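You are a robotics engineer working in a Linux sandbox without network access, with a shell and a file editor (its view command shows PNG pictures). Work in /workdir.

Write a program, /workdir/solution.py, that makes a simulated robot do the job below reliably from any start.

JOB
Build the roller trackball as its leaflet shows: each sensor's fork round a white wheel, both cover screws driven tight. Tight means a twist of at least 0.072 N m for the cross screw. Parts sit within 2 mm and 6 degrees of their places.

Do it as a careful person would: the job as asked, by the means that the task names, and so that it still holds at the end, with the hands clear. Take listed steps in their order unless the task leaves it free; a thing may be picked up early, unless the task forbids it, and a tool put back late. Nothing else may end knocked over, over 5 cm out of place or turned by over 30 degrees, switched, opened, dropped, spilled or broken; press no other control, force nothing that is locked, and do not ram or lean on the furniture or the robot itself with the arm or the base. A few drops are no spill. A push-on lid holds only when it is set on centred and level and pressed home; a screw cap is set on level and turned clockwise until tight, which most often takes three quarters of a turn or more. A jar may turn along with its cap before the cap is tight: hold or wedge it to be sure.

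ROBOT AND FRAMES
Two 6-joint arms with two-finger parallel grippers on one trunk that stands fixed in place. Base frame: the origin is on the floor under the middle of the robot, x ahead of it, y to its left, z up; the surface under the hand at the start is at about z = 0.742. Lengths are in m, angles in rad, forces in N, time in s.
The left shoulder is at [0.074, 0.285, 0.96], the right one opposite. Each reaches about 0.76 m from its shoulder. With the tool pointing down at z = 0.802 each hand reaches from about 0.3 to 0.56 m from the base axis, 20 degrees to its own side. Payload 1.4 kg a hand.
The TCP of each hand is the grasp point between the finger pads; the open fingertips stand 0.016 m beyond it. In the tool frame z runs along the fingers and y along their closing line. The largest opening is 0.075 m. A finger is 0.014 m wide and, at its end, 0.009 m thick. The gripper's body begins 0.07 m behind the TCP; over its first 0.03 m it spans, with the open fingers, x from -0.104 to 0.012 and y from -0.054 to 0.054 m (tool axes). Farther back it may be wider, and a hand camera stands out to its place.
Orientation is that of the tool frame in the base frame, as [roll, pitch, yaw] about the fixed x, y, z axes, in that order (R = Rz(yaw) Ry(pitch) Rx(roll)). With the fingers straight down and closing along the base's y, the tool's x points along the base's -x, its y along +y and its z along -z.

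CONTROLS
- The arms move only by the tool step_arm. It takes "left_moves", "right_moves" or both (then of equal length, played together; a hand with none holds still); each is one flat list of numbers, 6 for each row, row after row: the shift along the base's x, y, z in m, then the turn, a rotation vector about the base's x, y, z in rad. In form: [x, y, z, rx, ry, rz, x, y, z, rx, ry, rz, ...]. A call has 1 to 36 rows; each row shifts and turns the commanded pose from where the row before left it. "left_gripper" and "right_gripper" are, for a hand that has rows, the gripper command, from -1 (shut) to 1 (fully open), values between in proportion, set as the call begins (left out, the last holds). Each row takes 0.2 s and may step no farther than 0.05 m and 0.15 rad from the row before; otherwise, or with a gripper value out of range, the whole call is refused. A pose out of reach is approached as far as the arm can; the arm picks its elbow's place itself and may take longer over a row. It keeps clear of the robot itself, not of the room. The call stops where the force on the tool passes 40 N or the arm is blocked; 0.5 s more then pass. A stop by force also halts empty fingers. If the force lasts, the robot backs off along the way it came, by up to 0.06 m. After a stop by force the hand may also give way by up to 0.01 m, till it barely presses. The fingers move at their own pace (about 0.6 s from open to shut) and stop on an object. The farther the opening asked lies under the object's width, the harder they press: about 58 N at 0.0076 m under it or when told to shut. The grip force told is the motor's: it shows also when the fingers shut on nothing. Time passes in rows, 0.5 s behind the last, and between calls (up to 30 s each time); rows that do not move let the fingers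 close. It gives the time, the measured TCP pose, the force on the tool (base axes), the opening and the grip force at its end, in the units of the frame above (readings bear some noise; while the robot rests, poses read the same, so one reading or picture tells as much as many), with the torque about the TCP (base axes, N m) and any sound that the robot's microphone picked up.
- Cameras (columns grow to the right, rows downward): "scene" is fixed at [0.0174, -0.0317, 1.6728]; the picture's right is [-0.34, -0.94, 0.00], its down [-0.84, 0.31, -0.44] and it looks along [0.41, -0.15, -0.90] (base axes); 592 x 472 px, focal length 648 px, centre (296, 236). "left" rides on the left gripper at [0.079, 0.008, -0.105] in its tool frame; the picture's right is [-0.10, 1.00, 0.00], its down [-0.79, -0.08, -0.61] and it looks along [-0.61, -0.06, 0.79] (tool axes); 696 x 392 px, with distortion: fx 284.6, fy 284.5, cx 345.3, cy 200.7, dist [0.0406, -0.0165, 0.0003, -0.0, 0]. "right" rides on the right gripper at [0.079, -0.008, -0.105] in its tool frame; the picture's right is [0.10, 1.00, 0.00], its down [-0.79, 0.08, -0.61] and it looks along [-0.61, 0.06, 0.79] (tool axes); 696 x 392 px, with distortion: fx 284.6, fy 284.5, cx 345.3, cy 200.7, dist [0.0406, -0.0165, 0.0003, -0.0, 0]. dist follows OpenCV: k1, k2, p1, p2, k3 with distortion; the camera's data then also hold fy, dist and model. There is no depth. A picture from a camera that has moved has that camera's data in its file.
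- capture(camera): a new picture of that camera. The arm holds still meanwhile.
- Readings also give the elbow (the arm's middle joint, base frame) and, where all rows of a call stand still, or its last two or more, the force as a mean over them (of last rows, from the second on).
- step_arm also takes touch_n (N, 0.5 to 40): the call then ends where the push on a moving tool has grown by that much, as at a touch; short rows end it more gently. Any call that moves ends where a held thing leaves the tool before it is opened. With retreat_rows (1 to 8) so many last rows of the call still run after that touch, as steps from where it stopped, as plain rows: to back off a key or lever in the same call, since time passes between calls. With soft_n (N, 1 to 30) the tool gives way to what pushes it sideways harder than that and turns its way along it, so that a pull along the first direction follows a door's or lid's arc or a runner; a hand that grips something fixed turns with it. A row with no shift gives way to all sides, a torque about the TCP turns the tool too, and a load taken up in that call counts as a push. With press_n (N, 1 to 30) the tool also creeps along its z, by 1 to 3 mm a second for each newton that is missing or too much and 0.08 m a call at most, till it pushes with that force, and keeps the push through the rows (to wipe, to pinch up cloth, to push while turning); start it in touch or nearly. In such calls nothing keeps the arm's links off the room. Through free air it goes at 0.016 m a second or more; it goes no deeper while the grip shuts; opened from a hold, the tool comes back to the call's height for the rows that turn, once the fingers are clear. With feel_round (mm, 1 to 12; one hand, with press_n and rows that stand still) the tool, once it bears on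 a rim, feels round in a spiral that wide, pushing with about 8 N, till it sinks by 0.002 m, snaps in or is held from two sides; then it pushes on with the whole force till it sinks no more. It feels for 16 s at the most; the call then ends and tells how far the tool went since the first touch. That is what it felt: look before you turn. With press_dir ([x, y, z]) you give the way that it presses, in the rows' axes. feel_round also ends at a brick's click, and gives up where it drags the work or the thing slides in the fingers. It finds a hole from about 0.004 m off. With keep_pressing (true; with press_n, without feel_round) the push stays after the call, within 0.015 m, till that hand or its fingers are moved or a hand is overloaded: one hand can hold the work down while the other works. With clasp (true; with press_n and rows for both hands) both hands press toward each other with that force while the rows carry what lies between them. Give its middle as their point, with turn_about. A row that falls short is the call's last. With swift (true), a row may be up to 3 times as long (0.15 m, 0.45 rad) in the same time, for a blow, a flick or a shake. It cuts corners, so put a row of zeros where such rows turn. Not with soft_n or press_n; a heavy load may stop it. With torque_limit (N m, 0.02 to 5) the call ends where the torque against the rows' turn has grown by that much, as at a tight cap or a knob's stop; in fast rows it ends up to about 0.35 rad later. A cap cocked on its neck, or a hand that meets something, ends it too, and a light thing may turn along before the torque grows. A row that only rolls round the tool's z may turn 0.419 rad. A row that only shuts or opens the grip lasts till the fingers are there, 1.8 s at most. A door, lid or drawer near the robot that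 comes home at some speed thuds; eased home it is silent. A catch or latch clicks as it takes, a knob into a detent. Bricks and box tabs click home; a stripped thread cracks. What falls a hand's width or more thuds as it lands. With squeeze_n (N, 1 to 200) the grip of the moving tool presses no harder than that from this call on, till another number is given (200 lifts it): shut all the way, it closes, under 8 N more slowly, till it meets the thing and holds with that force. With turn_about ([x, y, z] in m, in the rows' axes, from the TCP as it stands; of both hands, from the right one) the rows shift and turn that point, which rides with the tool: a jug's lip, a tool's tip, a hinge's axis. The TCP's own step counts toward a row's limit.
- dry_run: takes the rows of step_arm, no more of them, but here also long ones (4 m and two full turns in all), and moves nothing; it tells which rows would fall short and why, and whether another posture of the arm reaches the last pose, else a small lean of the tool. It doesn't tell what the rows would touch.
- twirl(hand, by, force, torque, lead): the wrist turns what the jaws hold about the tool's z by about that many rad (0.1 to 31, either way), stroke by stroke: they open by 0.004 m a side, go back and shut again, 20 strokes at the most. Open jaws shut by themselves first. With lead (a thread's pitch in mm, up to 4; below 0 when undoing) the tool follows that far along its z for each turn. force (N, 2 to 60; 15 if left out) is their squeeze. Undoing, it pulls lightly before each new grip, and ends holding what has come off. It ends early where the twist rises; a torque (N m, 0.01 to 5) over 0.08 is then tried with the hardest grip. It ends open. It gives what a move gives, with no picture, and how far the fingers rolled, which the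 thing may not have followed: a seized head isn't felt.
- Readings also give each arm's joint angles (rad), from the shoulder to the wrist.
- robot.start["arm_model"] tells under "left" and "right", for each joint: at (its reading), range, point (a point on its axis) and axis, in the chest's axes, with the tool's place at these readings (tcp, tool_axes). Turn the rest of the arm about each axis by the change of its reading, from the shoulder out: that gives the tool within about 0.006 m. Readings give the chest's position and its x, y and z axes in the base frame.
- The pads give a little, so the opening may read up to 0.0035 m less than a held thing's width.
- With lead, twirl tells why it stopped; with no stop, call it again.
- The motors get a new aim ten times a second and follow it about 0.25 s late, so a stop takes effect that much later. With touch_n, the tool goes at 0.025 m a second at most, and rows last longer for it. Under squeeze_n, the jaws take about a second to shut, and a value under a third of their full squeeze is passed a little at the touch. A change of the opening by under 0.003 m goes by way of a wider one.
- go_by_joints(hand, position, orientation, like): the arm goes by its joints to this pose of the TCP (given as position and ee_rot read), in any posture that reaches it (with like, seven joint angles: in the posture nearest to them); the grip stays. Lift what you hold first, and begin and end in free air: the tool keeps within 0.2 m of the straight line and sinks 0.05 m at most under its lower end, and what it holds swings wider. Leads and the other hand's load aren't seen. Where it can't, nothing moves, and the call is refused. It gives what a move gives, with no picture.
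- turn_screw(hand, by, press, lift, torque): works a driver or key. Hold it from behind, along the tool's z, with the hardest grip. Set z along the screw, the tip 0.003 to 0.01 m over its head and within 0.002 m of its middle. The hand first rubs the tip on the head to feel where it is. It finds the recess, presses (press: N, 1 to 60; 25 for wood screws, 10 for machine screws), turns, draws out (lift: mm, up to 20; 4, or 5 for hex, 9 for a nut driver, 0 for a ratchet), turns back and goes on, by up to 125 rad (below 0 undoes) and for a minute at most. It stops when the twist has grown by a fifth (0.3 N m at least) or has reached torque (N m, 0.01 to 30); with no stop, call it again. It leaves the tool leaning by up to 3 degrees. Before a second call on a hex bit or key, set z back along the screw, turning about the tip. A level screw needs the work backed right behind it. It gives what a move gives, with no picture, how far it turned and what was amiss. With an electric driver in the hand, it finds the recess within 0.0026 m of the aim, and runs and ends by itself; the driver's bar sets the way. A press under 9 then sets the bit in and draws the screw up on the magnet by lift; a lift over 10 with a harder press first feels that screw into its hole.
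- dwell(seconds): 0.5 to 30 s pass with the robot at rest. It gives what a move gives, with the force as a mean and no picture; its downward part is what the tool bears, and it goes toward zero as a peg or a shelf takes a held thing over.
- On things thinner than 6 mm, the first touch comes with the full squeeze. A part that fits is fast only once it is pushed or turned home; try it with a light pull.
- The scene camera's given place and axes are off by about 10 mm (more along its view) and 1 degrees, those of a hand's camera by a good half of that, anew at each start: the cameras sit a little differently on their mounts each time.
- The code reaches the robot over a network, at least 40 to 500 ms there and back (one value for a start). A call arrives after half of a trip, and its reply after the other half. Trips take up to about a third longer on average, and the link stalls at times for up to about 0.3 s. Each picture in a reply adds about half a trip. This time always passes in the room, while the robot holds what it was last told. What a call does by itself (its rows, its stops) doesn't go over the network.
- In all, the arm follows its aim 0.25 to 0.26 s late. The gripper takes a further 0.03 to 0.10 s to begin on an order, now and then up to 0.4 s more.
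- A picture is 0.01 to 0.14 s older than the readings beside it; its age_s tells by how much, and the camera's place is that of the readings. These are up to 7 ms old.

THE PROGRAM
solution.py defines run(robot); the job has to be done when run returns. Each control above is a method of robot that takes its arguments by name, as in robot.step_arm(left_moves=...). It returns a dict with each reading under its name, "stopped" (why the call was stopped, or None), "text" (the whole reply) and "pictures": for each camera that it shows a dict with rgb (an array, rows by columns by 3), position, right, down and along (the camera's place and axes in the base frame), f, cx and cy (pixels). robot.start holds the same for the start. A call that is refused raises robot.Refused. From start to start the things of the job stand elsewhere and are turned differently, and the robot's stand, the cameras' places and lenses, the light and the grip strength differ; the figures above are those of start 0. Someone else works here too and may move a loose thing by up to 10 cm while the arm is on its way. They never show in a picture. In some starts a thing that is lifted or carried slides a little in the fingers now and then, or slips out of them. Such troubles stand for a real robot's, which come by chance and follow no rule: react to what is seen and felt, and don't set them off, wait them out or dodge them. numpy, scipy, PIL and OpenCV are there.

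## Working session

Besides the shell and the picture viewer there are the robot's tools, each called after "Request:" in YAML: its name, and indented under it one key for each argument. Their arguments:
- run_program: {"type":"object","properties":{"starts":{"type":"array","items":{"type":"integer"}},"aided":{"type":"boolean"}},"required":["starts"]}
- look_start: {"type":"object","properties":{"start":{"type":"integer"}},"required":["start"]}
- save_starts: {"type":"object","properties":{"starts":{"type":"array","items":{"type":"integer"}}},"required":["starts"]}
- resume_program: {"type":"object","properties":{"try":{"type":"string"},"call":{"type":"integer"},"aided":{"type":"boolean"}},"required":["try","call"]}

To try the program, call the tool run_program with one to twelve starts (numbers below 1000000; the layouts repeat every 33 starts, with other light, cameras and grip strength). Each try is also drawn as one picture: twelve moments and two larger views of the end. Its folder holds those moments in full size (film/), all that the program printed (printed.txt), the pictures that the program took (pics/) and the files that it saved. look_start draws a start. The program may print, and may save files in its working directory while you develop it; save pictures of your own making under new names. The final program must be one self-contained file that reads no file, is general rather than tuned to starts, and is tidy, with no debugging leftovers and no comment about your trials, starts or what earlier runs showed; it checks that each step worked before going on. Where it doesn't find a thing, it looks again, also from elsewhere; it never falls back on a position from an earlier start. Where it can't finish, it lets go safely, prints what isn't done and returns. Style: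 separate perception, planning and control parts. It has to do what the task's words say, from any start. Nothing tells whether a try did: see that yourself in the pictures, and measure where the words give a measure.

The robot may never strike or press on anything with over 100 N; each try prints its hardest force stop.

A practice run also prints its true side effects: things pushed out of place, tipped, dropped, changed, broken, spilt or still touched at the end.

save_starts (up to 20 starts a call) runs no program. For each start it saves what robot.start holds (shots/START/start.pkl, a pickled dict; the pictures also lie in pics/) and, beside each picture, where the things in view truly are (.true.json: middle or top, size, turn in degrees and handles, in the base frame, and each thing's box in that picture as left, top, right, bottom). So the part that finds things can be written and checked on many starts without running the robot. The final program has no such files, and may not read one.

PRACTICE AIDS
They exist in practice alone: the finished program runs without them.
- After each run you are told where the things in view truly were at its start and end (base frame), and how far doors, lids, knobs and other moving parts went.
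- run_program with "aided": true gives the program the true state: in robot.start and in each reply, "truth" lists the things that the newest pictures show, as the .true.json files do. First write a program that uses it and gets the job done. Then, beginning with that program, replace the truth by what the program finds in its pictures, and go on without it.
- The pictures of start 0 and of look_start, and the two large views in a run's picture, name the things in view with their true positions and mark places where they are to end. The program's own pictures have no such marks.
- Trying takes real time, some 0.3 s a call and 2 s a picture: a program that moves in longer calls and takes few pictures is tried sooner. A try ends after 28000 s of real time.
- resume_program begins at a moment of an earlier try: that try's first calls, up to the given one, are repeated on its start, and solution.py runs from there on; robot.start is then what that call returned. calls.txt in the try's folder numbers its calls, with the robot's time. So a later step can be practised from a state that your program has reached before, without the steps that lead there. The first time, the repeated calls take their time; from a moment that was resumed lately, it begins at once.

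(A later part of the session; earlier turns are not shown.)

Request:
run_program:
  starts: [277,278,279,282,283,284,290,291,292,294,295,296]

```text
start 277: the program ran to its end; ended at 1649 s after 885 calls; force stops 0; side effects: none; picture: runs/051_start277/film.png
truly, at the start (base frame, m): trackball housing middle [0.301, -0.074, 0.762], turned -154.0 degrees; encoder roller middle [0.483, 0.111, 0.76], turned -89.0 degrees; encoder roller middle [0.484, 0.06, 0.76], turned -89.0 degrees; brass idler roller middle [0.479, 0.009, 0.76], turned -89.0 degrees; optical fork sensor middle [0.451, -0.321, 0.756], turned -109.0 degrees; optical fork sensor middle [0.463, -0.259, 0.756], turned 4.0 degrees; red ball middle [0.516, -0.059, 0.775], turned 91.0 degrees; trackball cover middle [0.265, -0.234, 0.757], turned -103.0 degrees; cross screw middle [0.451, -0.038, 0.758], turned 91.0 degrees; cross screw middle [0.452, -0.08, 0.758], turned 91.0 degrees; white trackball middle [0.305, -0.365, 0.76], turned 87.0 degrees; yellow parts tray middle [0.305, -0.365, 0.75], turned 87.0 degrees; blue plug middle [0.298, 0.181, 0.748], turned -90.0 degrees; red plug middle [0.253, 0.181, 0.748], turned -90.0 degrees; yellow plug middle [0.343, 0.181, 0.748], turned -90.0 degrees; green plug middle [0.208, 0.181, 0.748], turned -90.0 degrees
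truly, at the end (base frame, m): trackball housing middle [0.301, -0.073, 0.762], turned -155.0 degrees; red ball middle [0.301, -0.073, 0.78], turned 179.0 degrees; trackball cover middle [0.301, -0.073, 0.779], turned -155.0 degrees; cross screw middle [0.246, -0.054, 0.78], turned 0.0 degrees; cross screw middle [0.355, -0.093, 0.78], turned 141.0 degrees; white trackball middle [0.305, -0.365, 0.76], turned 87.0 degrees; yellow parts tray middle [0.305, -0.365, 0.75], turned 87.0 degrees; red plug middle [0.253, 0.181, 0.748], turned -90.0 degrees; green plug middle [0.208, 0.181, 0.748], turned -90.0 degrees; blue plug middle [0.298, 0.181, 0.748], turned -90.0 degrees; yellow plug middle [0.343, 0.181, 0.748], turned -90.0 degrees; blue screwdriver middle [0.277, 0.06, 0.757], turned 2.0 degrees; wiring chart middle [0.669, 0.375, 0.875], turned -90.0 degrees
put the screws in: right hand out of reach, approached as far as the arm can: row 7 (row 7: the arm would meet the other arm; short by 0.003 m and 0.0 rad)
The trackball is built.

start 278: the program ran to its end; ended at 1968 s after 932 calls; force stops 0; side effects: none; picture: runs/051_start278/film.png
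truly, at the start (base frame, m): trackball housing middle [0.369, -0.085, 0.762], turned 97.0 degrees; encoder roller middle [0.555, 0.008, 0.76], turned -92.0 degrees; encoder roller middle [0.554, -0.043, 0.76], turned -92.0 degrees; brass idler roller middle [0.546, -0.094, 0.76], turned -92.0 degrees; optical fork sensor middle [0.464, -0.133, 0.756], turned 134.0 degrees; optical fork sensor middle [0.611, -0.256, 0.756], turned -114.0 degrees; red ball middle [0.58, -0.164, 0.775], turned 88.0 degrees; trackball cover middle [0.347, -0.233, 0.757], turned 103.0 degrees; cross screw middle [0.516, -0.14, 0.758], turned 88.0 degrees; cross screw middle [0.515, -0.181, 0.758], turned 88.0 degrees; blue screwdriver middle [0.378, 0.027, 0.757], turned 1.0 degrees; green plug middle [0.308, 0.181, 0.748], turned -90.0 degrees; red plug middle [0.353, 0.181, 0.748], turned -90.0 degrees; blue plug middle [0.398, 0.181, 0.748], turned -90.0 degrees; yellow plug middle [0.443, 0.181, 0.748], turned -90.0 degrees; white trackball middle [0.484, -0.3, 0.76], turned 121.0 degrees
truly, at the end (base frame, m): trackball housing middle [0.353, -0.076, 0.762], turned 5.0 degrees; red ball middle [0.353, -0.076, 0.78], turned 50.0 degrees; trackball cover middle [0.353, -0.076, 0.779], turned -175.0 degrees; cross screw middle [0.397, -0.113, 0.78], turned -6.0 degrees; cross screw middle [0.308, -0.039, 0.78], turned 152.0 degrees; white trackball middle [0.484, -0.3, 0.76], turned 121.0 degrees; yellow parts tray middle [0.484, -0.3, 0.75], turned 121.0 degrees; green plug middle [0.308, 0.181, 0.748], turned -90.0 degrees; red plug middle [0.353, 0.181, 0.748], turned -90.0 degrees; blue plug middle [0.398, 0.181, 0.748], turned -90.0 degrees; yellow plug middle [0.443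, 0.181, 0.748], turned -90.0 degrees; blue screwdriver middle [0.377, 0.028, 0.757], turned 0.0 degrees
put the cover on: right hand out of reach, approached as far as the arm can: row 8 (row 8: the arm would meet the other arm; short by 0.003 m and 0.0 rad)
drive the screws tight: the right hand cannot reach that far
The trackball is built.

start 279: the program ran to its end; ended at 1677 s after 949 calls; force stops 0; side effects: none; picture: runs/051_start279/film.png
truly, at the start (base frame, m): trackball housing middle [0.386, -0.014, 0.762], turned -91.0 degrees; encoder roller middle [0.527, 0.063, 0.76], turned -91.0 degrees; encoder roller middle [0.526, 0.012, 0.76], turned -91.0 degrees; brass idler roller middle [0.519, -0.039, 0.76], turned -91.0 degrees; optical fork sensor middle [0.543, 0.136, 0.756], turned 39.0 degrees; optical fork sensor middle [0.563, -0.272, 0.756], turned 56.0 degrees; red ball middle [0.553, -0.108, 0.775], turned 89.0 degrees; trackball cover middle [0.367, -0.194, 0.757], turned -93.0 degrees; cross screw middle [0.49, -0.085, 0.758], turned 89.0 degrees; cross screw middle [0.489, -0.127, 0.758], turned 89.0 degrees; blue screwdriver middle [0.337, 0.092, 0.757], turned -2.0 degrees; white trackball middle [0.381, -0.318, 0.76], turned 93.0 degrees; green plug middle [0.258, 0.231, 0.748], turned -90.0 degrees; yellow parts tray middle [0.381, -0.318, 0.75], turned 93.0 degrees; red plug middle [0.303, 0.231, 0.748], turned -90.0 degrees; blue plug middle [0.348, 0.231, 0.748], turned -90.0 degrees
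truly, at the end (base frame, m): trackball housing middle [0.346, -0.057, 0.762], turned 14.0 degrees; red ball middle [0.346, -0.057, 0.779], turned 87.0 degrees; trackball cover middle [0.347, -0.057, 0.779], turned 14.0 degrees; cross screw middle [0.396, -0.087, 0.78], turned -19.0 degrees; cross screw middle [0.297, -0.027, 0.78], turned 156.0 degrees; white trackball middle [0.381, -0.318, 0.76], turned 93.0 degrees; yellow parts tray middle [0.381, -0.318, 0.75], turned 93.0 degrees; green plug middle [0.258, 0.231, 0.748], turned -90.0 degrees; red plug middle [0.303, 0.231, 0.748], turned -90.0 degrees; blue plug middle [0.348, 0.231, 0.748], turned -90.0 degrees; yellow plug middle [0.393, 0.231, 0.748], turned -90.0 degrees; blue screwdriver middle [0.337, 0.092, 0.757], turned -2.0 degrees
fit the sensors: the sensor 1 is not where it was expected
The trackball is built.

start 282: the program ran to its end; ended at 1236 s after 509 calls; force stops 0; side effects: none; picture: runs/051_start282/film.png
truly, at the start (base frame, m): trackball housing middle [0.313, -0.021, 0.762], turned -112.0 degrees; encoder roller middle [0.529, 0.117, 0.76], turned -87.0 degrees; encoder roller middle [0.532, 0.066, 0.76], turned -87.0 degrees; brass idler roller middle [0.528, 0.015, 0.76], turned -87.0 degrees; optical fork sensor middle [0.531, -0.197, 0.756], turned 153.0 degrees; optical fork sensor middle [0.431, -0.326, 0.756], turned -177.0 degrees; red ball middle [0.568, -0.051, 0.775], turned 93.0 degrees; trackball cover middle [0.376, -0.171, 0.757], turned -84.0 degrees; cross screw middle [0.503, -0.032, 0.758], turned 93.0 degrees; cross screw middle [0.505, -0.074, 0.758], turned 93.0 degrees; blue screwdriver middle [0.362, 0.126, 0.757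], turned -9.0 degrees; white trackball middle [0.27, -0.309, 0.76], turned 96.0 degrees; red plug middle [0.303, 0.231, 0.748], turned -90.0 degrees; blue plug middle [0.348, 0.231, 0.748], turned -90.0 degrees; green plug middle [0.258, 0.231, 0.748], turned -90.0 degrees; yellow parts tray middle [0.27, -0.309, 0.75], turned 96.0 degrees
truly, at the end (base frame, m): trackball housing middle [0.368, -0.05, 0.762], turned -6.0 degrees; encoder roller middle [0.343, -0.053, 0.76], turned -5.0 degrees; encoder roller middle [0.532, 0.066, 0.76], turned -87.0 degrees; brass idler roller middle [0.528, 0.015, 0.76], turned -87.0 degrees; optical fork sensor middle [0.531, -0.197, 0.756], turned 153.0 degrees; optical fork sensor middle [0.431, -0.326, 0.756], turned -177.0 degrees; red ball middle [0.568, -0.051, 0.775], turned 93.0 degrees; trackball cover middle [0.376, -0.172, 0.757], turned -84.0 degrees; cross screw middle [0.503, -0.032, 0.758], turned 93.0 degrees; cross screw middle [0.505, -0.074, 0.758], turned 93.0 degrees; white trackball middle [0.27, -0.309, 0.76], turned 96.0 degrees; yellow parts tray middle [0.27, -0.309, 0.75], turned 96.0 degrees; yellow plug middle [0.393, 0.231, 0.748], turned -90.0 degrees; blue screwdriver middle [0.362, 0.126, 0.757], turned -9.0 degrees
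place the housing: the housing is not where it was expected
fit the encoder rollers: the housing is not where it was expected
fit the encoder rollers: the housing is not where it was expected
fit the encoder rollers: the housing is not where it was expected
fit the encoder rollers: the housing is not where it was expected
fit the encoder rollers: the housing is not where it was expected
fit the encoder rollers: the housing is not where it was expected
fit the encoder rollers: the housing is not where it was expected
fit the encoder rollers: stopped in row 10 (left hand): the held thing left the tool; the commanded pose is now the measured one
fit the encoder rollers: cannot find the encoder roller 1
fit the encoder rollers: cannot find the encoder roller 1
Not done: fit the encoder rollers; fit the idler roller; fit the sensors; set the ball in; put the cover on; put the screws in; drive the screws tight; put the screwdriver back; take the hands clear.

start 283: the program ran to its end; ended at 1988 s after 1005 calls; force stops 0; side effects: none; picture: runs/051_start283/film.png
truly, at the start (base frame, m): trackball housing middle [0.313, -0.024, 0.762], turned -1.0 degrees; encoder roller middle [0.508, 0.106, 0.76], turned -91.0 degrees; encoder roller middle [0.507, 0.055, 0.76], turned -91.0 degrees; brass idler roller middle [0.5, 0.005, 0.76], turned -91.0 degrees; optical fork sensor middle [0.594, -0.12, 0.756], turned 7.0 degrees; optical fork sensor middle [0.607, -0.238, 0.756], turned 89.0 degrees; red ball middle [0.534, -0.065, 0.775], turned 89.0 degrees; trackball cover middle [0.453, -0.231, 0.757], turned -135.0 degrees; cross screw middle [0.471, -0.041, 0.758], turned 89.0 degrees; cross screw middle [0.47, -0.083, 0.758], turned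 89.0 degrees; white trackball middle [0.292, -0.293, 0.76], turned 70.0 degrees; yellow parts tray middle [0.292, -0.293, 0.75], turned 70.0 degrees; green plug middle [0.258, 0.231, 0.748], turned -90.0 degrees; red plug middle [0.303, 0.231, 0.748], turned -90.0 degrees; blue plug middle [0.348, 0.231, 0.748], turned -90.0 degrees; yellow plug middle [0.393, 0.231, 0.748], turned -90.0 degrees
truly, at the end (base frame, m): trackball housing middle [0.359, -0.116, 0.762], turned 28.0 degrees; red ball middle [0.359, -0.116, 0.779], turned 103.0 degrees; trackball cover middle [0.359, -0.116, 0.779], turned -152.0 degrees; cross screw middle [0.414, -0.133, 0.78], turned -26.0 degrees; cross screw middle [0.303, -0.099, 0.78], turned 126.0 degrees; white trackball middle [0.292, -0.293, 0.76], turned 70.0 degrees; yellow parts tray middle [0.292, -0.293, 0.75], turned 70.0 degrees; green plug middle [0.258, 0.231, 0.748], turned -90.0 degrees; red plug middle [0.303, 0.231, 0.748], turned -90.0 degrees; blue plug middle [0.348, 0.231, 0.748], turned -90.0 degrees; yellow plug middle [0.393, 0.231, 0.748], turned -90.0 degrees; blue screwdriver middle [0.338, 0.121, 0.757], turned -13.0 degrees
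put the screwdriver back: stopped in row 22 (left hand): the held thing left the tool; the commanded pose is now the measured one
The trackball is built.

start 284: the program ran to its end; ended at 1920 s after 992 calls; force stops 0; side effects: none; picture: runs/051_start284/film.png
truly, at the start (base frame, m): trackball housing middle [0.318, -0.102, 0.762], turned 94.0 degrees; encoder roller middle [0.513, -0.02, 0.76], turned -84.0 degrees; encoder roller middle [0.518, -0.071, 0.76], turned -84.0 degrees; brass idler roller middle [0.517, -0.122, 0.76], turned -84.0 degrees; optical fork sensor middle [0.369, -0.44, 0.756], turned 109.0 degrees; optical fork sensor middle [0.541, -0.28, 0.756], turned 76.0 degrees; red ball middle [0.56, -0.187, 0.775], turned 96.0 degrees; trackball cover middle [0.337, -0.26, 0.757], turned 56.0 degrees; cross screw middle [0.494, -0.171, 0.758], turned 96.0 degrees; cross screw middle [0.498, -0.213, 0.758], turned 96.0 degrees; blue screwdriver middle [0.339, 0.025, 0.757], turned 0.0 degrees; green plug middle [0.258, 0.131, 0.748], turned -90.0 degrees; red plug middle [0.303, 0.131, 0.748], turned -90.0 degrees; blue plug middle [0.348, 0.131, 0.748], turned -90.0 degrees; white trackball middle [0.264, -0.39, 0.76], turned 83.0 degrees; yellow parts tray middle [0.264, -0.39, 0.75], turned 83.0 degrees
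truly, at the end (base frame, m): trackball housing middle [0.318, -0.102, 0.762], turned 93.0 degrees; red ball middle [0.318, -0.102, 0.78], turned 132.0 degrees; trackball cover middle [0.318, -0.102, 0.779], turned 93.0 degrees; cross screw middle [0.357, -0.059, 0.78], turned 88.0 degrees; cross screw middle [0.279, -0.145, 0.78], turned -179.0 degrees; white trackball middle [0.264, -0.39, 0.76], turned 83.0 degrees; yellow parts tray middle [0.264, -0.39, 0.75], turned 83.0 degrees; red plug middle [0.303, 0.131, 0.748], turned -90.0 degrees; blue plug middle [0.348, 0.131, 0.748], turned -90.0 degrees; yellow plug middle [0.393, 0.131, 0.748], turned -90.0 degrees; roller rest middle [0.529, -0.112, 0.751], turned -84.0 degrees; blue screwdriver middle [0.338, 0.025, 0.757], turned 0.0 degrees
fit the sensors: the sensor 1 is not where it was expected
The trackball is built.

start 290: the program ran to its end; ended at 2102 s after 1066 calls; force stops 0; side effects: none; picture: runs/051_start290/film.png
truly, at the start (base frame, m): trackball housing middle [0.261, -0.007, 0.762], turned 98.0 degrees; encoder roller middle [0.479, 0.061, 0.76], turned -92.0 degrees; encoder roller middle [0.477, 0.01, 0.76], turned -92.0 degrees; brass idler roller middle [0.469, -0.04, 0.76], turned -92.0 degrees; optical fork sensor middle [0.365, -0.02, 0.756], turned 21.0 degrees; optical fork sensor middle [0.48, -0.331, 0.756], turned 106.0 degrees; red ball middle [0.502, -0.11, 0.775], turned 88.0 degrees; trackball cover middle [0.292, -0.179, 0.757], turned -93.0 degrees; cross screw middle [0.439, -0.086, 0.758], turned 88.0 degrees; cross screw middle [0.437, -0.128, 0.758], turned 88.0 degrees; blue screwdriver middle [0.285, 0.136, 0.757], turned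 1.0 degrees; white trackball middle [0.37, -0.302, 0.76], turned 124.0 degrees; yellow parts tray middle [0.37, -0.302, 0.75], turned 124.0 degrees; red plug middle [0.253, 0.231, 0.748], turned -90.0 degrees; blue plug middle [0.298, 0.231, 0.748], turned -90.0 degrees; green plug middle [0.208, 0.231, 0.748], turned -90.0 degrees
truly, at the end (base frame, m): trackball housing middle [0.265, -0.04, 0.762], turned -157.0 degrees; red ball middle [0.265, -0.04, 0.779], turned 172.0 degrees; trackball cover middle [0.265, -0.04, 0.779], turned -157.0 degrees; cross screw middle [0.211, -0.019, 0.78], turned 32.0 degrees; cross screw middle [0.319, -0.062, 0.78], turned 65.0 degrees; white trackball middle [0.37, -0.302, 0.76], turned 124.0 degrees; yellow parts tray middle [0.37, -0.302, 0.75], turned 124.0 degrees; red plug middle [0.253, 0.231, 0.748], turned -90.0 degrees; green plug middle [0.208, 0.231, 0.748], turned -90.0 degrees; blue plug middle [0.298, 0.231, 0.748], turned -90.0 degrees; yellow plug middle [0.343, 0.231, 0.748], turned -90.0 degrees; blue screwdriver middle [0.286, 0.131, 0.757], turned 0.0 degrees; roller rest middle [0.481, -0.031, 0.751], turned -92.0 degrees; wiring chart middle [0.669, 0.425, 0.875], turned -90.0 degrees
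drive the screws tight: the screwdriver has slid in the jaws
The trackball is built.

start 291: the program ran to its end; ended at 2062 s after 1055 calls; force stops 0; side effects: none; picture: runs/051_start291/film.png
truly, at the start (base frame, m): trackball housing middle [0.306, -0.023, 0.762], turned 118.0 degrees; encoder roller middle [0.524, 0.033, 0.76], turned -90.0 degrees; encoder roller middle [0.524, -0.018, 0.76], turned -90.0 degrees; brass idler roller middle [0.517, -0.069, 0.76], turned -90.0 degrees; optical fork sensor middle [0.423, -0.093, 0.756], turned 13.0 degrees; optical fork sensor middle [0.442, 0.04, 0.756], turned -14.0 degrees; red ball middle [0.553, -0.138, 0.775], turned 90.0 degrees; trackball cover middle [0.362, -0.185, 0.757], turned -95.0 degrees; cross screw middle [0.489, -0.116, 0.758], turned 90.0 degrees; cross screw middle [0.489, -0.158, 0.758], turned 90.0 degrees; blue screwdriver middle [0.388, 0.125, 0.757], turned -10.0 degrees; white trackball middle [0.31, -0.325, 0.76], turned 75.0 degrees; yellow parts tray middle [0.31, -0.325, 0.75], turned 75.0 degrees; red plug middle [0.303, 0.231, 0.748], turned -90.0 degrees; blue plug middle [0.348, 0.231, 0.748], turned -90.0 degrees; green plug middle [0.258, 0.231, 0.748], turned -90.0 degrees
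truly, at the end (base frame, m): trackball housing middle [0.308, -0.022, 0.762], turned -153.0 degrees; red ball middle [0.308, -0.022, 0.78], turned -174.0 degrees; trackball cover middle [0.308, -0.022, 0.779], turned -153.0 degrees; cross screw middle [0.253, -0.003, 0.78], turned 164.0 degrees; cross screw middle [0.363, -0.04, 0.78], turned 49.0 degrees; white trackball middle [0.31, -0.325, 0.76], turned 75.0 degrees; yellow parts tray middle [0.31, -0.325, 0.75], turned 75.0 degrees; green plug middle [0.258, 0.231, 0.748], turned -90.0 degrees; red plug middle [0.303, 0.231, 0.748], turned -90.0 degrees; blue plug middle [0.348, 0.231, 0.748], turned -90.0 degrees; yellow plug middle [0.393, 0.231, 0.748], turned -90.0 degrees; blue screwdriver middle [0.39, 0.122, 0.757], turned -10.0 degrees; roller rest middle [0.53, -0.059, 0.751], turned -90.0 degrees
The trackball is built.

start 292: the program ran to its end; ended at 1680 s after 970 calls; force stops 0; side effects: none; picture: runs/051_start292/film.png
truly, at the start (base frame, m): trackball housing middle [0.312, -0.023, 0.762], turned -92.0 degrees; encoder roller middle [0.451, 0.163, 0.76], turned -87.0 degrees; encoder roller middle [0.454, 0.113, 0.76], turned -87.0 degrees; brass idler roller middle [0.451, 0.061, 0.76], turned -87.0 degrees; optical fork sensor middle [0.512, -0.218, 0.756], turned -133.0 degrees; optical fork sensor middle [0.526, -0.116, 0.756], turned 78.0 degrees; red ball middle [0.491, -0.005, 0.775], turned 93.0 degrees; trackball cover middle [0.324, -0.174, 0.757], turned -110.0 degrees; cross screw middle [0.425, 0.013, 0.758], turned 93.0 degrees; cross screw middle [0.428, -0.029, 0.758], turned 93.0 degrees; white trackball middle [0.304, -0.301,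 0.76], turned 85.0 degrees; yellow parts tray middle [0.304, -0.301, 0.75], turned 85.0 degrees; blue screwdriver middle [0.285, 0.101, 0.757], turned -4.0 degrees; blue plug middle [0.298, 0.231, 0.748], turned -90.0 degrees; yellow plug middle [0.343, 0.231, 0.748], turned -90.0 degrees; red plug middle [0.253, 0.231, 0.748], turned -90.0 degrees
truly, at the end (base frame, m): trackball housing middle [0.343, -0.016, 0.762], turned 13.0 degrees; red ball middle [0.343, -0.016, 0.78], turned 89.0 degrees; trackball cover middle [0.343, -0.016, 0.779], turned -167.0 degrees; cross screw middle [0.293, 0.015, 0.78], turned 86.0 degrees; cross screw middle [0.392, -0.046, 0.78], turned 107.0 degrees; white trackball middle [0.304, -0.301, 0.76], turned 85.0 degrees; yellow parts tray middle [0.304, -0.301, 0.75], turned 85.0 degrees; red plug middle [0.253, 0.231, 0.748], turned -90.0 degrees; green plug middle [0.208, 0.231, 0.748], turned -90.0 degrees; blue plug middle [0.298, 0.231, 0.748], turned -90.0 degrees; yellow plug middle [0.343, 0.231, 0.748], turned -90.0 degrees; blue screwdriver middle [0.285, 0.1, 0.757], turned -4.0 degrees; wiring chart middle [0.669, 0.425, 0.875], turned -90.0 degrees
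put the screws in: left hand out of reach, approached as far as the arm can: row 7 (row 7: the arm would meet the other arm; short by 0.004 m and 0.0 rad)
The trackball is built.

start 294: the program ran to its end; ended at 1787 s after 961 calls; force stops 0; side effects: none; picture: runs/051_start294/film.png
truly, at the start (base frame, m): trackball housing middle [0.304, -0.057, 0.762], turned -14.0 degrees; encoder roller middle [0.502, 0.134, 0.76], turned -89.0 degrees; encoder roller middle [0.503, 0.083, 0.76], turned -89.0 degrees; brass idler roller middle [0.498, 0.032, 0.76], turned -89.0 degrees; optical fork sensor middle [0.448, -0.106, 0.756], turned -59.0 degrees; optical fork sensor middle [0.263, -0.226, 0.756], turned -125.0 degrees; red ball middle [0.535, -0.035, 0.775], turned 91.0 degrees; trackball cover middle [0.492, -0.225, 0.757], turned -87.0 degrees; cross screw middle [0.471, -0.057, 0.758], turned 91.0 degrees; blue screwdriver middle [0.326, 0.114, 0.757], turned -25.0 degrees; red plug middle [0.303, 0.231, 0.748], turned -90.0 degrees; blue plug middle [0.348, 0.231, 0.748], turned -90.0 degrees; green plug middle [0.258, 0.231, 0.748], turned -90.0 degrees; yellow plug middle [0.393, 0.231, 0.748], turned -90.0 degrees; white trackball middle [0.362, -0.296, 0.76], turned 95.0 degrees; yellow parts tray middle [0.362, -0.296, 0.75], turned 95.0 degrees
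truly, at the end (base frame, m): trackball housing middle [0.339, -0.079, 0.762], turned -29.0 degrees; red ball middle [0.339, -0.079, 0.779], turned -21.0 degrees; trackball cover middle [0.339, -0.079, 0.779], turned -29.0 degrees; cross screw middle [0.354, -0.135, 0.78], turned -50.0 degrees; cross screw middle [0.323, -0.024, 0.78], turned 162.0 degrees; white trackball middle [0.362, -0.296, 0.76], turned 95.0 degrees; yellow parts tray middle [0.362, -0.296, 0.75], turned 95.0 degrees; green plug middle [0.258, 0.231, 0.748], turned -90.0 degrees; red plug middle [0.303, 0.231, 0.748], turned -90.0 degrees; blue plug middle [0.348, 0.231, 0.748], turned -90.0 degrees; yellow plug middle [0.393, 0.231, 0.748], turned -90.0 degrees; blue screwdriver middle [0.326, 0.114, 0.757], turned -26.0 degrees
The trackball is built.

start 295: the program ran to its end; ended at 1685 s after 915 calls; force stops 0; side effects: none; picture: runs/051_start295/film.png
truly, at the start (base frame, m): trackball housing middle [0.33, -0.034, 0.762], turned 12.0 degrees; encoder roller middle [0.538, 0.065, 0.76], turned -96.0 degrees; encoder roller middle [0.532, 0.014, 0.76], turned -96.0 degrees; brass idler roller middle [0.521, -0.036, 0.76], turned -96.0 degrees; optical fork sensor middle [0.432, -0.07, 0.756], turned -166.0 degrees; optical fork sensor middle [0.583, -0.204, 0.756], turned -180.0 degrees; red ball middle [0.549, -0.108, 0.775], turned 84.0 degrees; trackball cover middle [0.354, -0.201, 0.757], turned -91.0 degrees; cross screw middle [0.488, -0.079, 0.758], turned 84.0 degrees; cross screw middle [0.483, -0.121, 0.758], turned 84.0 degrees; blue screwdriver middle [0.348, 0.098, 0.757], turned 3.0 degrees; green plug middle [0.258, 0.231,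 0.748], turned -90.0 degrees; red plug middle [0.303, 0.231, 0.748], turned -90.0 degrees; blue plug middle [0.348, 0.231, 0.748], turned -90.0 degrees; yellow plug middle [0.393, 0.231, 0.748], turned -90.0 degrees; white trackball middle [0.379, -0.324, 0.76], turned 73.0 degrees
truly, at the end (base frame, m): trackball housing middle [0.33, -0.034, 0.762], turned 12.0 degrees; red ball middle [0.33, -0.034, 0.78], turned 52.0 degrees; trackball cover middle [0.33, -0.034, 0.779], turned 12.0 degrees; cross screw middle [0.379, -0.065, 0.78], turned 151.0 degrees; cross screw middle [0.282, -0.003, 0.78], turned 138.0 degrees; white trackball middle [0.379, -0.324, 0.76], turned 73.0 degrees; yellow parts tray middle [0.379, -0.324, 0.75], turned 73.0 degrees; red plug middle [0.303, 0.231, 0.748], turned -90.0 degrees; blue plug middle [0.348, 0.231, 0.748], turned -90.0 degrees; yellow plug middle [0.393, 0.231, 0.748], turned -90.0 degrees; blue screwdriver middle [0.347, 0.096, 0.757], turned 3.0 degrees
The trackball is built.

start 296: the program ran to its end; ended at 937 s after 489 calls; force stops 0; side effects: none; picture: runs/051_start296/film.png
truly, at the start (base frame, m): trackball housing middle [0.335, -0.034, 0.762], turned -84.0 degrees; encoder roller middle [0.507, 0.117, 0.76], turned -84.0 degrees; encoder roller middle [0.512, 0.067, 0.76], turned -84.0 degrees; brass idler roller middle [0.512, 0.015, 0.76], turned -84.0 degrees; optical fork sensor middle [0.479, -0.148, 0.756], turned -16.0 degrees; optical fork sensor middle [0.257, -0.153, 0.756], turned -109.0 degrees; red ball middle [0.555, -0.049, 0.775], turned 96.0 degrees; trackball cover middle [0.35, -0.198, 0.757], turned -92.0 degrees; cross screw middle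 [0.489, -0.034, 0.758], turned 96.0 degrees; cross screw middle [0.493, -0.076, 0.758], turned 96.0 degrees; white trackball middle [0.368, -0.312, 0.76], turned 97.0 degrees; yellow parts tray middle [0.368, -0.312, 0.75], turned 97.0 degrees; blue screwdriver middle [0.337, 0.07, 0.757], turned -2.0 degrees; green plug middle [0.258, 0.231, 0.748], turned -90.0 degrees; red plug middle [0.303, 0.231, 0.748], turned -90.0 degrees; blue plug middle [0.348, 0.231, 0.748], turned -90.0 degrees
truly, at the end (base frame, m): trackball housing middle [0.335, -0.055, 0.762], turned -25.0 degrees; encoder roller middle [0.35, -0.035, 0.76], turned -116.0 degrees; encoder roller middle [0.309, -0.049, 0.763], turned -2.0 degrees; brass idler roller middle [0.343, -0.077, 0.76], turned -71.0 degrees; optical fork sensor middle [0.375, -0.031, 0.762], turned -26.0 degrees; optical fork sensor middle [0.465, -0.25, 0.756], turned -84.0 degrees; red ball middle [0.555, -0.049, 0.775], turned 96.0 degrees; trackball cover middle [0.35, -0.198, 0.757], turned -92.0 degrees; cross screw middle [0.489, -0.034, 0.758], turned 96.0 degrees; cross screw middle [0.493, -0.076, 0.758], turned 96.0 degrees; white trackball middle [0.368, -0.312, 0.76], turned 97.0 degrees; yellow parts tray middle [0.368, -0.312, 0.75], turned 97.0 degrees; yellow plug middle [0.393, 0.231, 0.748], turned -90.0 degrees; blue screwdriver middle [0.337, 0.07, 0.757], turned -2.0 degrees
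fit the sensors: right hand out of reach, approached as far as the arm can: row 8 (row 8: the arm would meet the robot's body; short by 0.005 m and 0.017 rad)
fit the sensors: right hand out of reach, approached as far as the arm can: row 8 (row 8: the arm would meet the robot's body; short by 0.006 m and 0.017 rad)
fit the sensors: right hand out of reach, approached as far as the arm can: row 8 (row 8: the arm would meet the robot's body; short by 0.006 m and 0.017 rad)
fit the sensors: right hand out of reach, approached as far as the arm can: row 7 (row 7: the arm would meet the robot's body; short by 0.004 m and 0.017 rad)
fit the sensors: right hand out of reach, approached as far as the arm can: row 8 (row 8: the arm would meet the robot's body; short by 0.006 m and 0.017 rad)
fit the sensors: right hand out of reach, approached as far as the arm can: row 7 (row 7: the arm would meet the robot's body; short by 0.005 m and 0.017 rad)
fit the sensors: right hand out of reach, approached as far as the arm can: row 7 (row 7: the arm would meet the robot's body; short by 0.004 m and 0.017 rad)
fit the sensors: right hand out of reach, approached as far as the arm can: row 8 (row 8: the arm would meet the robot's body; short by 0.007 m and 0.017 rad)
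fit the sensors: right hand out of reach, approached as far as the arm can: row 7 (row 7: the arm would meet the robot's body; short by 0.005 m and 0.017 rad)
fit the sensors: right hand out of reach, approached as far as the arm can: row 7 (row 7: the arm would meet the robot's body; short by 0.005 m and 0.017 rad)
Not done: fit the sensors; set the ball in; put the cover on; put the screws in; drive the screws tight; put the screwdriver back; take the hands clear.
```

```bash
cd /workdir
ls runs/051_start282 runs/051_start282/pics | head -40; ls runs/051_start282/pics | wc -l; cut -d' ' -f1,4 runs/051_start282/calls.txt | awk '{printf "%s%s ", ($2=="capture"?"C":$2=="dry_run"?"d":$2=="step_arm"?"s":"G"), (NR%20==0?NR:"")}' | tr -d ' '; echo; cat runs/051_start282/pics/$(ls runs/051_start282/pics | grep json | tail -1)
```

```text
runs/051_start282:
calls.txt
film
film.png
pics
printed.txt
solution.py

runs/051_start282/pics:
000_left.json
000_left.png
000_right.json
000_right.png
000_scene.json
000_scene.png
006_right.json
006_right.png
010_right.json
010_right.png
013_right.json
013_right.png
017_right.json
017_right.png
020_right.json
020_right.png
024_right.json
024_right.png
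030_left.json
030_left.png
033_left.json
033_left.png
037_left.json
037_left.png
044_right.json
044_right.png
048_right.json
048_right.png
052_right.json
052_right.png
059_left.json
276
dsdsCdsCdsCdsCdsCdsC20dsdsCdsCdsCdsdsCdsCd40sCdsdsCsCssssssssssC60dsCssssCsGsdsdsCdsCd80sCdsCdsCdsCGsdsdsCds100CdsCdsCsCssssCdsdsCC120sdsdsCdsCdsCdsCdsCds140CdsdsCdsCdsCdsdsCCsd160sdsCdsCdsCdsCdsCdsCd180sdsCdsCdsCdsdsCCsdsd200sdsCdsCdsCdsCdsCdsCG220sdsdsCdsCdsCdsdsCCsd240sdsdsCdsCdsCdsCdsCds260CdsdsCdsCdsCdsdsCCsd280sdsdsCdsCdsCdsCdsCds300CdsdsCdsCdsCdsdsCCsd320sdsdsCdsCdsCdsCdsCds340CGsdsdsCdsCdsCdsdsCC360sdsdsdsCdsCdsCdsCdsC380dsCdsdsCdsCdsCdsdsCC400sCCsssssssssGsCCssGs420dsdsdsCdsCdsCdsCdsCd440sCdsCdsCdsdsCdsCdsCd460sCsdsdsCdsCdsCdsCdsC480dsCdsCGsdsdsCdsCdsCd500sdsCsGsds
{"position": [0.4104, 0.0014, 0.8618], "right": [-0.5295, 0.8482, -0.0128], "down": [0.2742, 0.1853, 0.9436], "along": [0.8028, 0.4962, -0.3307], "f": 284.6, "cx": 345.3, "cy": 200.7, "fy": 284.5, "dist": [0.0406, -0.0165, 0.0003, -0.0, 0], "model": "radial", "age_s": 0.078}
```

View /workdir/runs/051_start282/film.png

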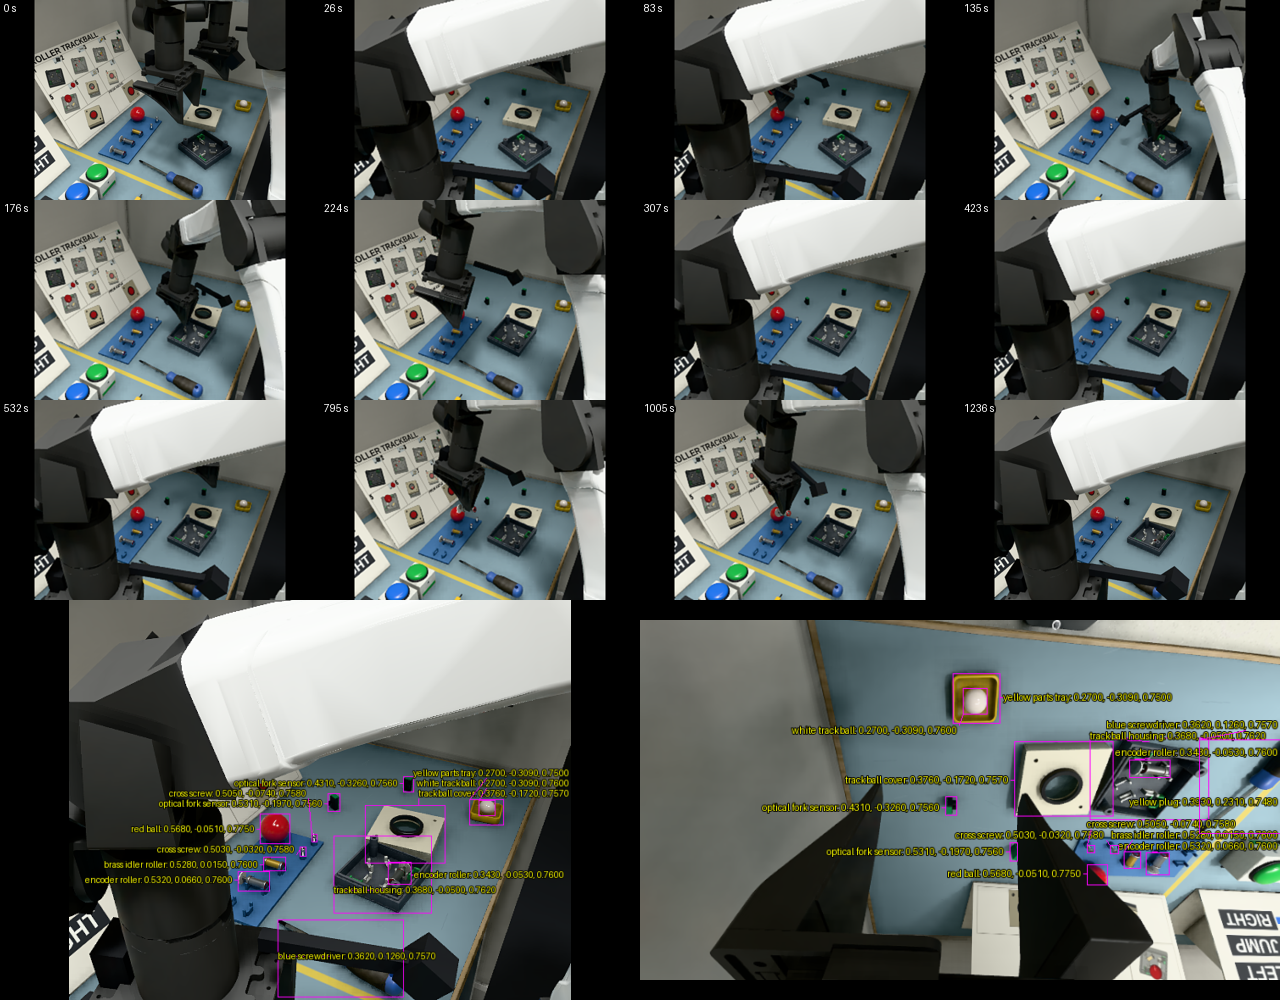

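```bash
cd /workdir; ls runs/051_start282/pics | grep png | tr '\n' ' ' | sed 's/.png//g; s/_right/r/g; s/_left/l/g'; echo; python - <<'P'
import cv2,glob,numpy as np
ims=[]
for c in (59,61,64,69,120,121,157,158,400):
    f=sorted(glob.glob('/workdir/runs/051_start282/pics/*.png'),key=lambda f:abs(int(f.split('/')[-1][:3])-c))[0]
    im=cv2.imread(f);cv2.putText(im,f.split('/')[-1],(5,20),0,.7,(0,0,255),2);ims.append(cv2.resize(im,None,fx=.85,fy=.85))
cv2.imwrite('/workdir/tmp/v.png',np.vstack([np.hstack(ims[i:i+3]) for i in (0,3,6)]))
P
sed -n '/def doubt/,$p' src/e_world.py
```

```text
000l 000r 000_scene 006r 010r 013r 017r 020r 024r 030l 033l 037l 044r 048r 052r 059l 061l 075l 079l 085l 095r 098r 101r 105r 108r 111r 119l 122l 125l 130l 132l 138l 143l 144r 152r 155r 158r 161r 164r 168r 173l 176l 179l 185l 186r 193r 196r 199r 203r 206r 209r 214l 217l 221l 227l 228r 237r 240r 243r 246r 250r 253r 260l 263l 266l 272l 273r 282r 285r 288r 291r 294r 297r 303l 306l 309l 315l 316r 325r 328r 331r 334r 337r 340r 345l 348l 351l 357l 358r 366r 370r 373r 376r 379r 382r 389l 392l 395l 401l 402r 410r 413r 416r 420r 423r 426r 431l 434l 437l 443l 444r 446l 447r 459l 460r 472r 475r 478r 481r 484r 487r 490r 494r 499l 502l 505l 508l 514r 517r 520r 524r 527r 530r 533r 540l 543l 546l 551r 
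    def doubt(self, view, thing):
        """The covariance of a thing's pose in a picture, in the thing's own frame."""
        matrix = self.sensitivity(view, thing)
        return matrix @ self.covariance @ matrix.T + np.diag(np.square([0.1 * MM] * 3 + [0.05 * DEG] * 3))

    def match(self, view, thing, spread, start=None, reach=3):
        """Fits a thing's shape to a picture, from where it is believed to be or from a pose near it; no belief changes."""
        back = inverse(view.camera())
        guess = back @ thing.where()
        if start is None:
            doubt = np.sqrt(np.diag(spread)[:3].max()) if np.ndim(spread) == 2 else max(spread[:3])
            reach = int(np.clip(2.5 * doubt * view.picture.focal[0] / np.linalg.norm(guess[:3, 3]), 3, 16))
        return refit(view.picture, thing.shape, guess, spread, self.bodies(view, thing), back[:3, 2], reach, start)

    def search(self, view, thing, spread, reach=3):
        """The best of the fits from starts that are spread out in the ways in which a thing's pose is most in doubt."""
        size = np.repeat([1, np.ptp(thing.shape.corners, axis=0).max() / 3], 3)
        values, vectors = np.linalg.eigh(spread * np.outer(size, size))
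        steps = [share * np.sqrt(values[k]) * vectors[:, k] / size for k in (3, 4, 5) for share in (-1.2, -0.6, 0.6, 1.2)]
        starts = [None] + [inverse(view.camera()) @ thing.where() @ nudge(step) for step in steps]
        return max((self.match(view, thing, spread, start, reach) for start in starts), key=lambda fit: fit.count)

    def observe(self, view, thing, start=None, least=0.45, plenty=np.inf):
        """Updates the filter from a thing if the picture shows the least share of its edges, or plenty just where expected."""
        matrix, spread = self.sensitivity(view, thing), self.doubt(view, thing)
        fit = self.match(view, thing, spread, start, 0)
        step = step_of(inverse(thing.where()) @ view.camera() @ fit.frame)
        if fit.share < (0.25 if fit.count > plenty and np.linalg.norm(step[:3]) < 4 * MM else least) or fit.count < 15:
            return None
        precision = np.linalg.inv(spread)
        gain = self.covariance @ matrix.T @ precision
        change = gain @ step
        self.covariance -= gain @ (spread - np.linalg.inv(precision + fit.information)) @ gain.T
        for owner, slot in self.slots.items():
            if not isinstance(getattr(owner, "carrier", None), Thing):
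                owner.correct(change[slot])
        view.seen.add(thing)
        view.hand.anchored = True
        return fit

    def seek(self, view, thing):
        """Observes a thing that has to be in the picture; where it shows poorly, the arm may be farther off than was thought."""
        near, known = self.match(view, thing, self.doubt(view, thing)), self.covariance.copy()
        if near.share < 0.4 and thing.shape in LARGE:
            self.loosen(view.hand, np.r_[np.zeros(12), 3 * Hand.PASSING])
            far = self.search(view, thing, self.doubt(view, thing), reach=8)
            if far.count > max(1.5 * near.count, 250) and self.observe(view, thing, far.frame, least=0.4):
                return
            self.covariance = known
        self.observe(view, thing, near.frame, least=0.4, plenty=120)

    def cross_check(self, view, thing):
        """Finds, from the side, how far a held thing is from the camera of the hand that holds it."""
        guess, doubt = inverse(view.camera()) @ thing.where(), self.doubt(view, thing)
        sight = unit((inverse(thing.frame) @ thing.carrier.mount)[:3, 3])
        depths = (0, -2, 2, -4, 4) if sight @ doubt[:3, :3] @ sight > MM ** 2 else (0,)
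        fit = max((self.match(view, thing, doubt, guess @ pose(sight * depth * MM)) for depth in depths), key=lambda fit: fit.count)
        return self.observe(view, thing, fit.frame, 0.33)

    def inspect(self, view, thing, spread, least=0.33):
        """Updates a thing's pose on its carrier; returns its fit if the picture shows it."""
        fit = self.match(view, thing, spread)
        if fit.share < least or fit.count < 10:
            return None
        thing.frame = inverse(thing.carrier.where()) @ view.camera() @ fit.frame
        return fit
```

View /workdir/tmp/v.png

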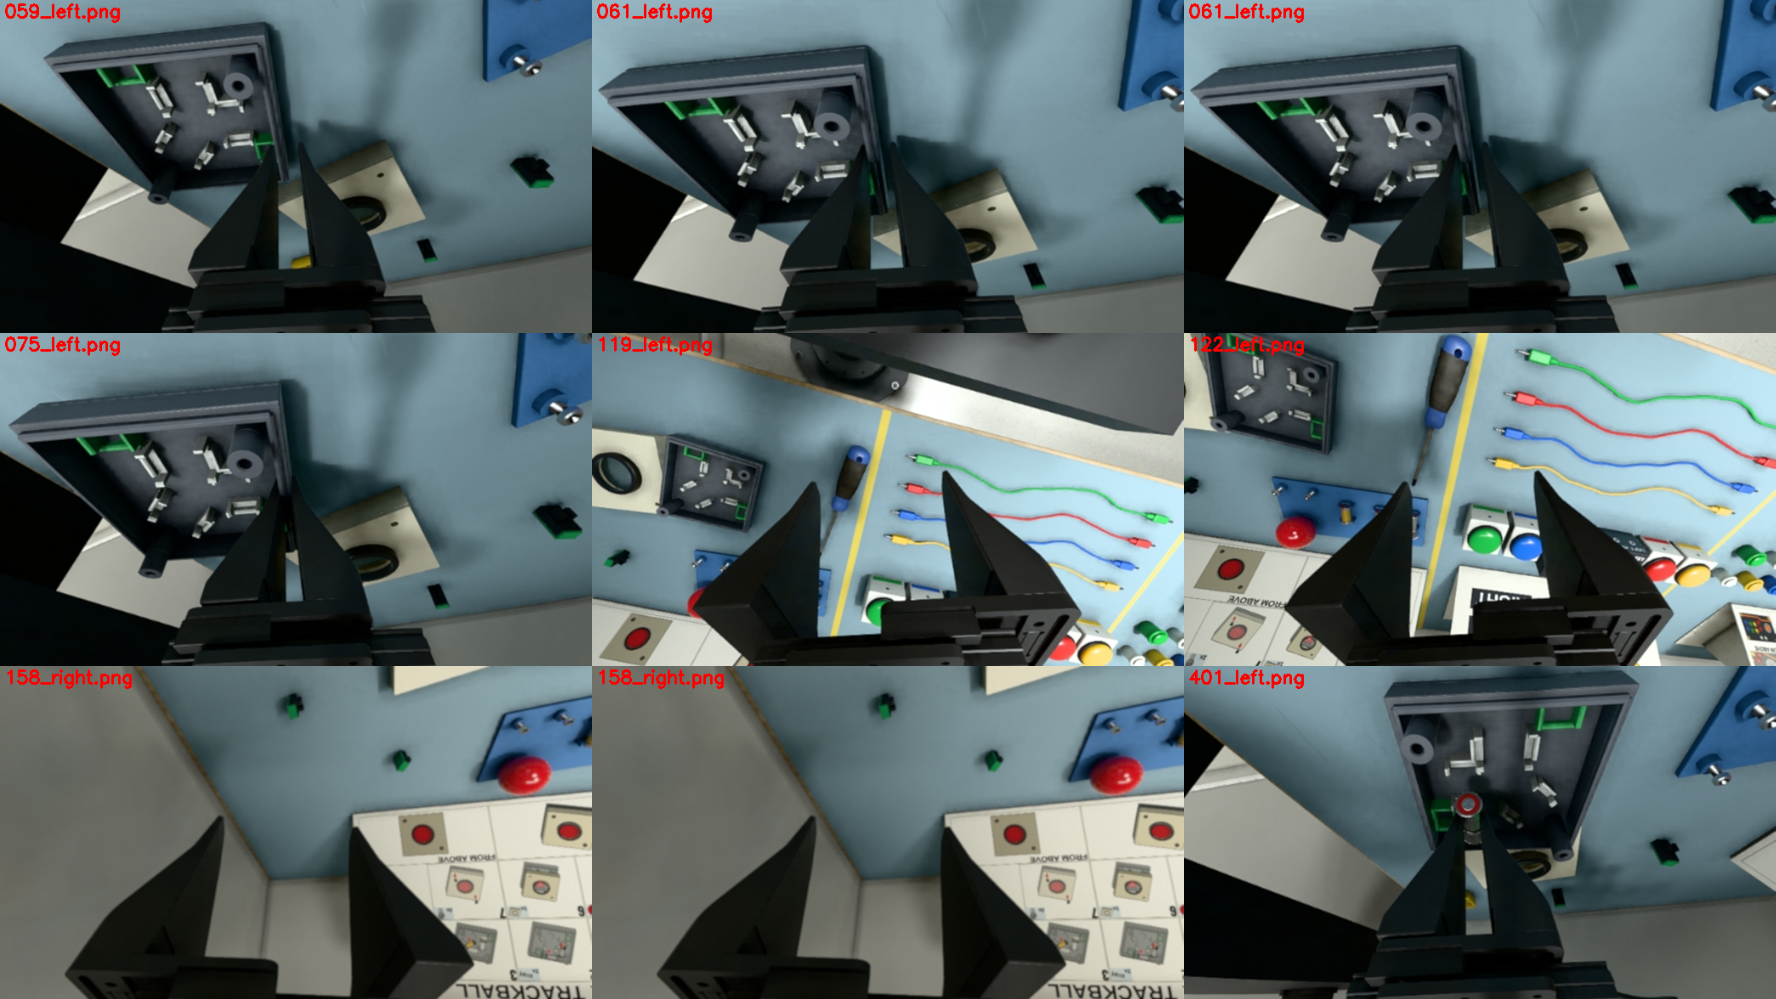

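Request:
save_starts:
  starts: [282,296]

```text
shots/282: start.pkl, pics/000_scene.true.json, pics/000_right.true.json, pics/000_left.true.json
shots/296: start.pkl, pics/000_scene.true.json, pics/000_right.true.json, pics/000_left.true.json
```

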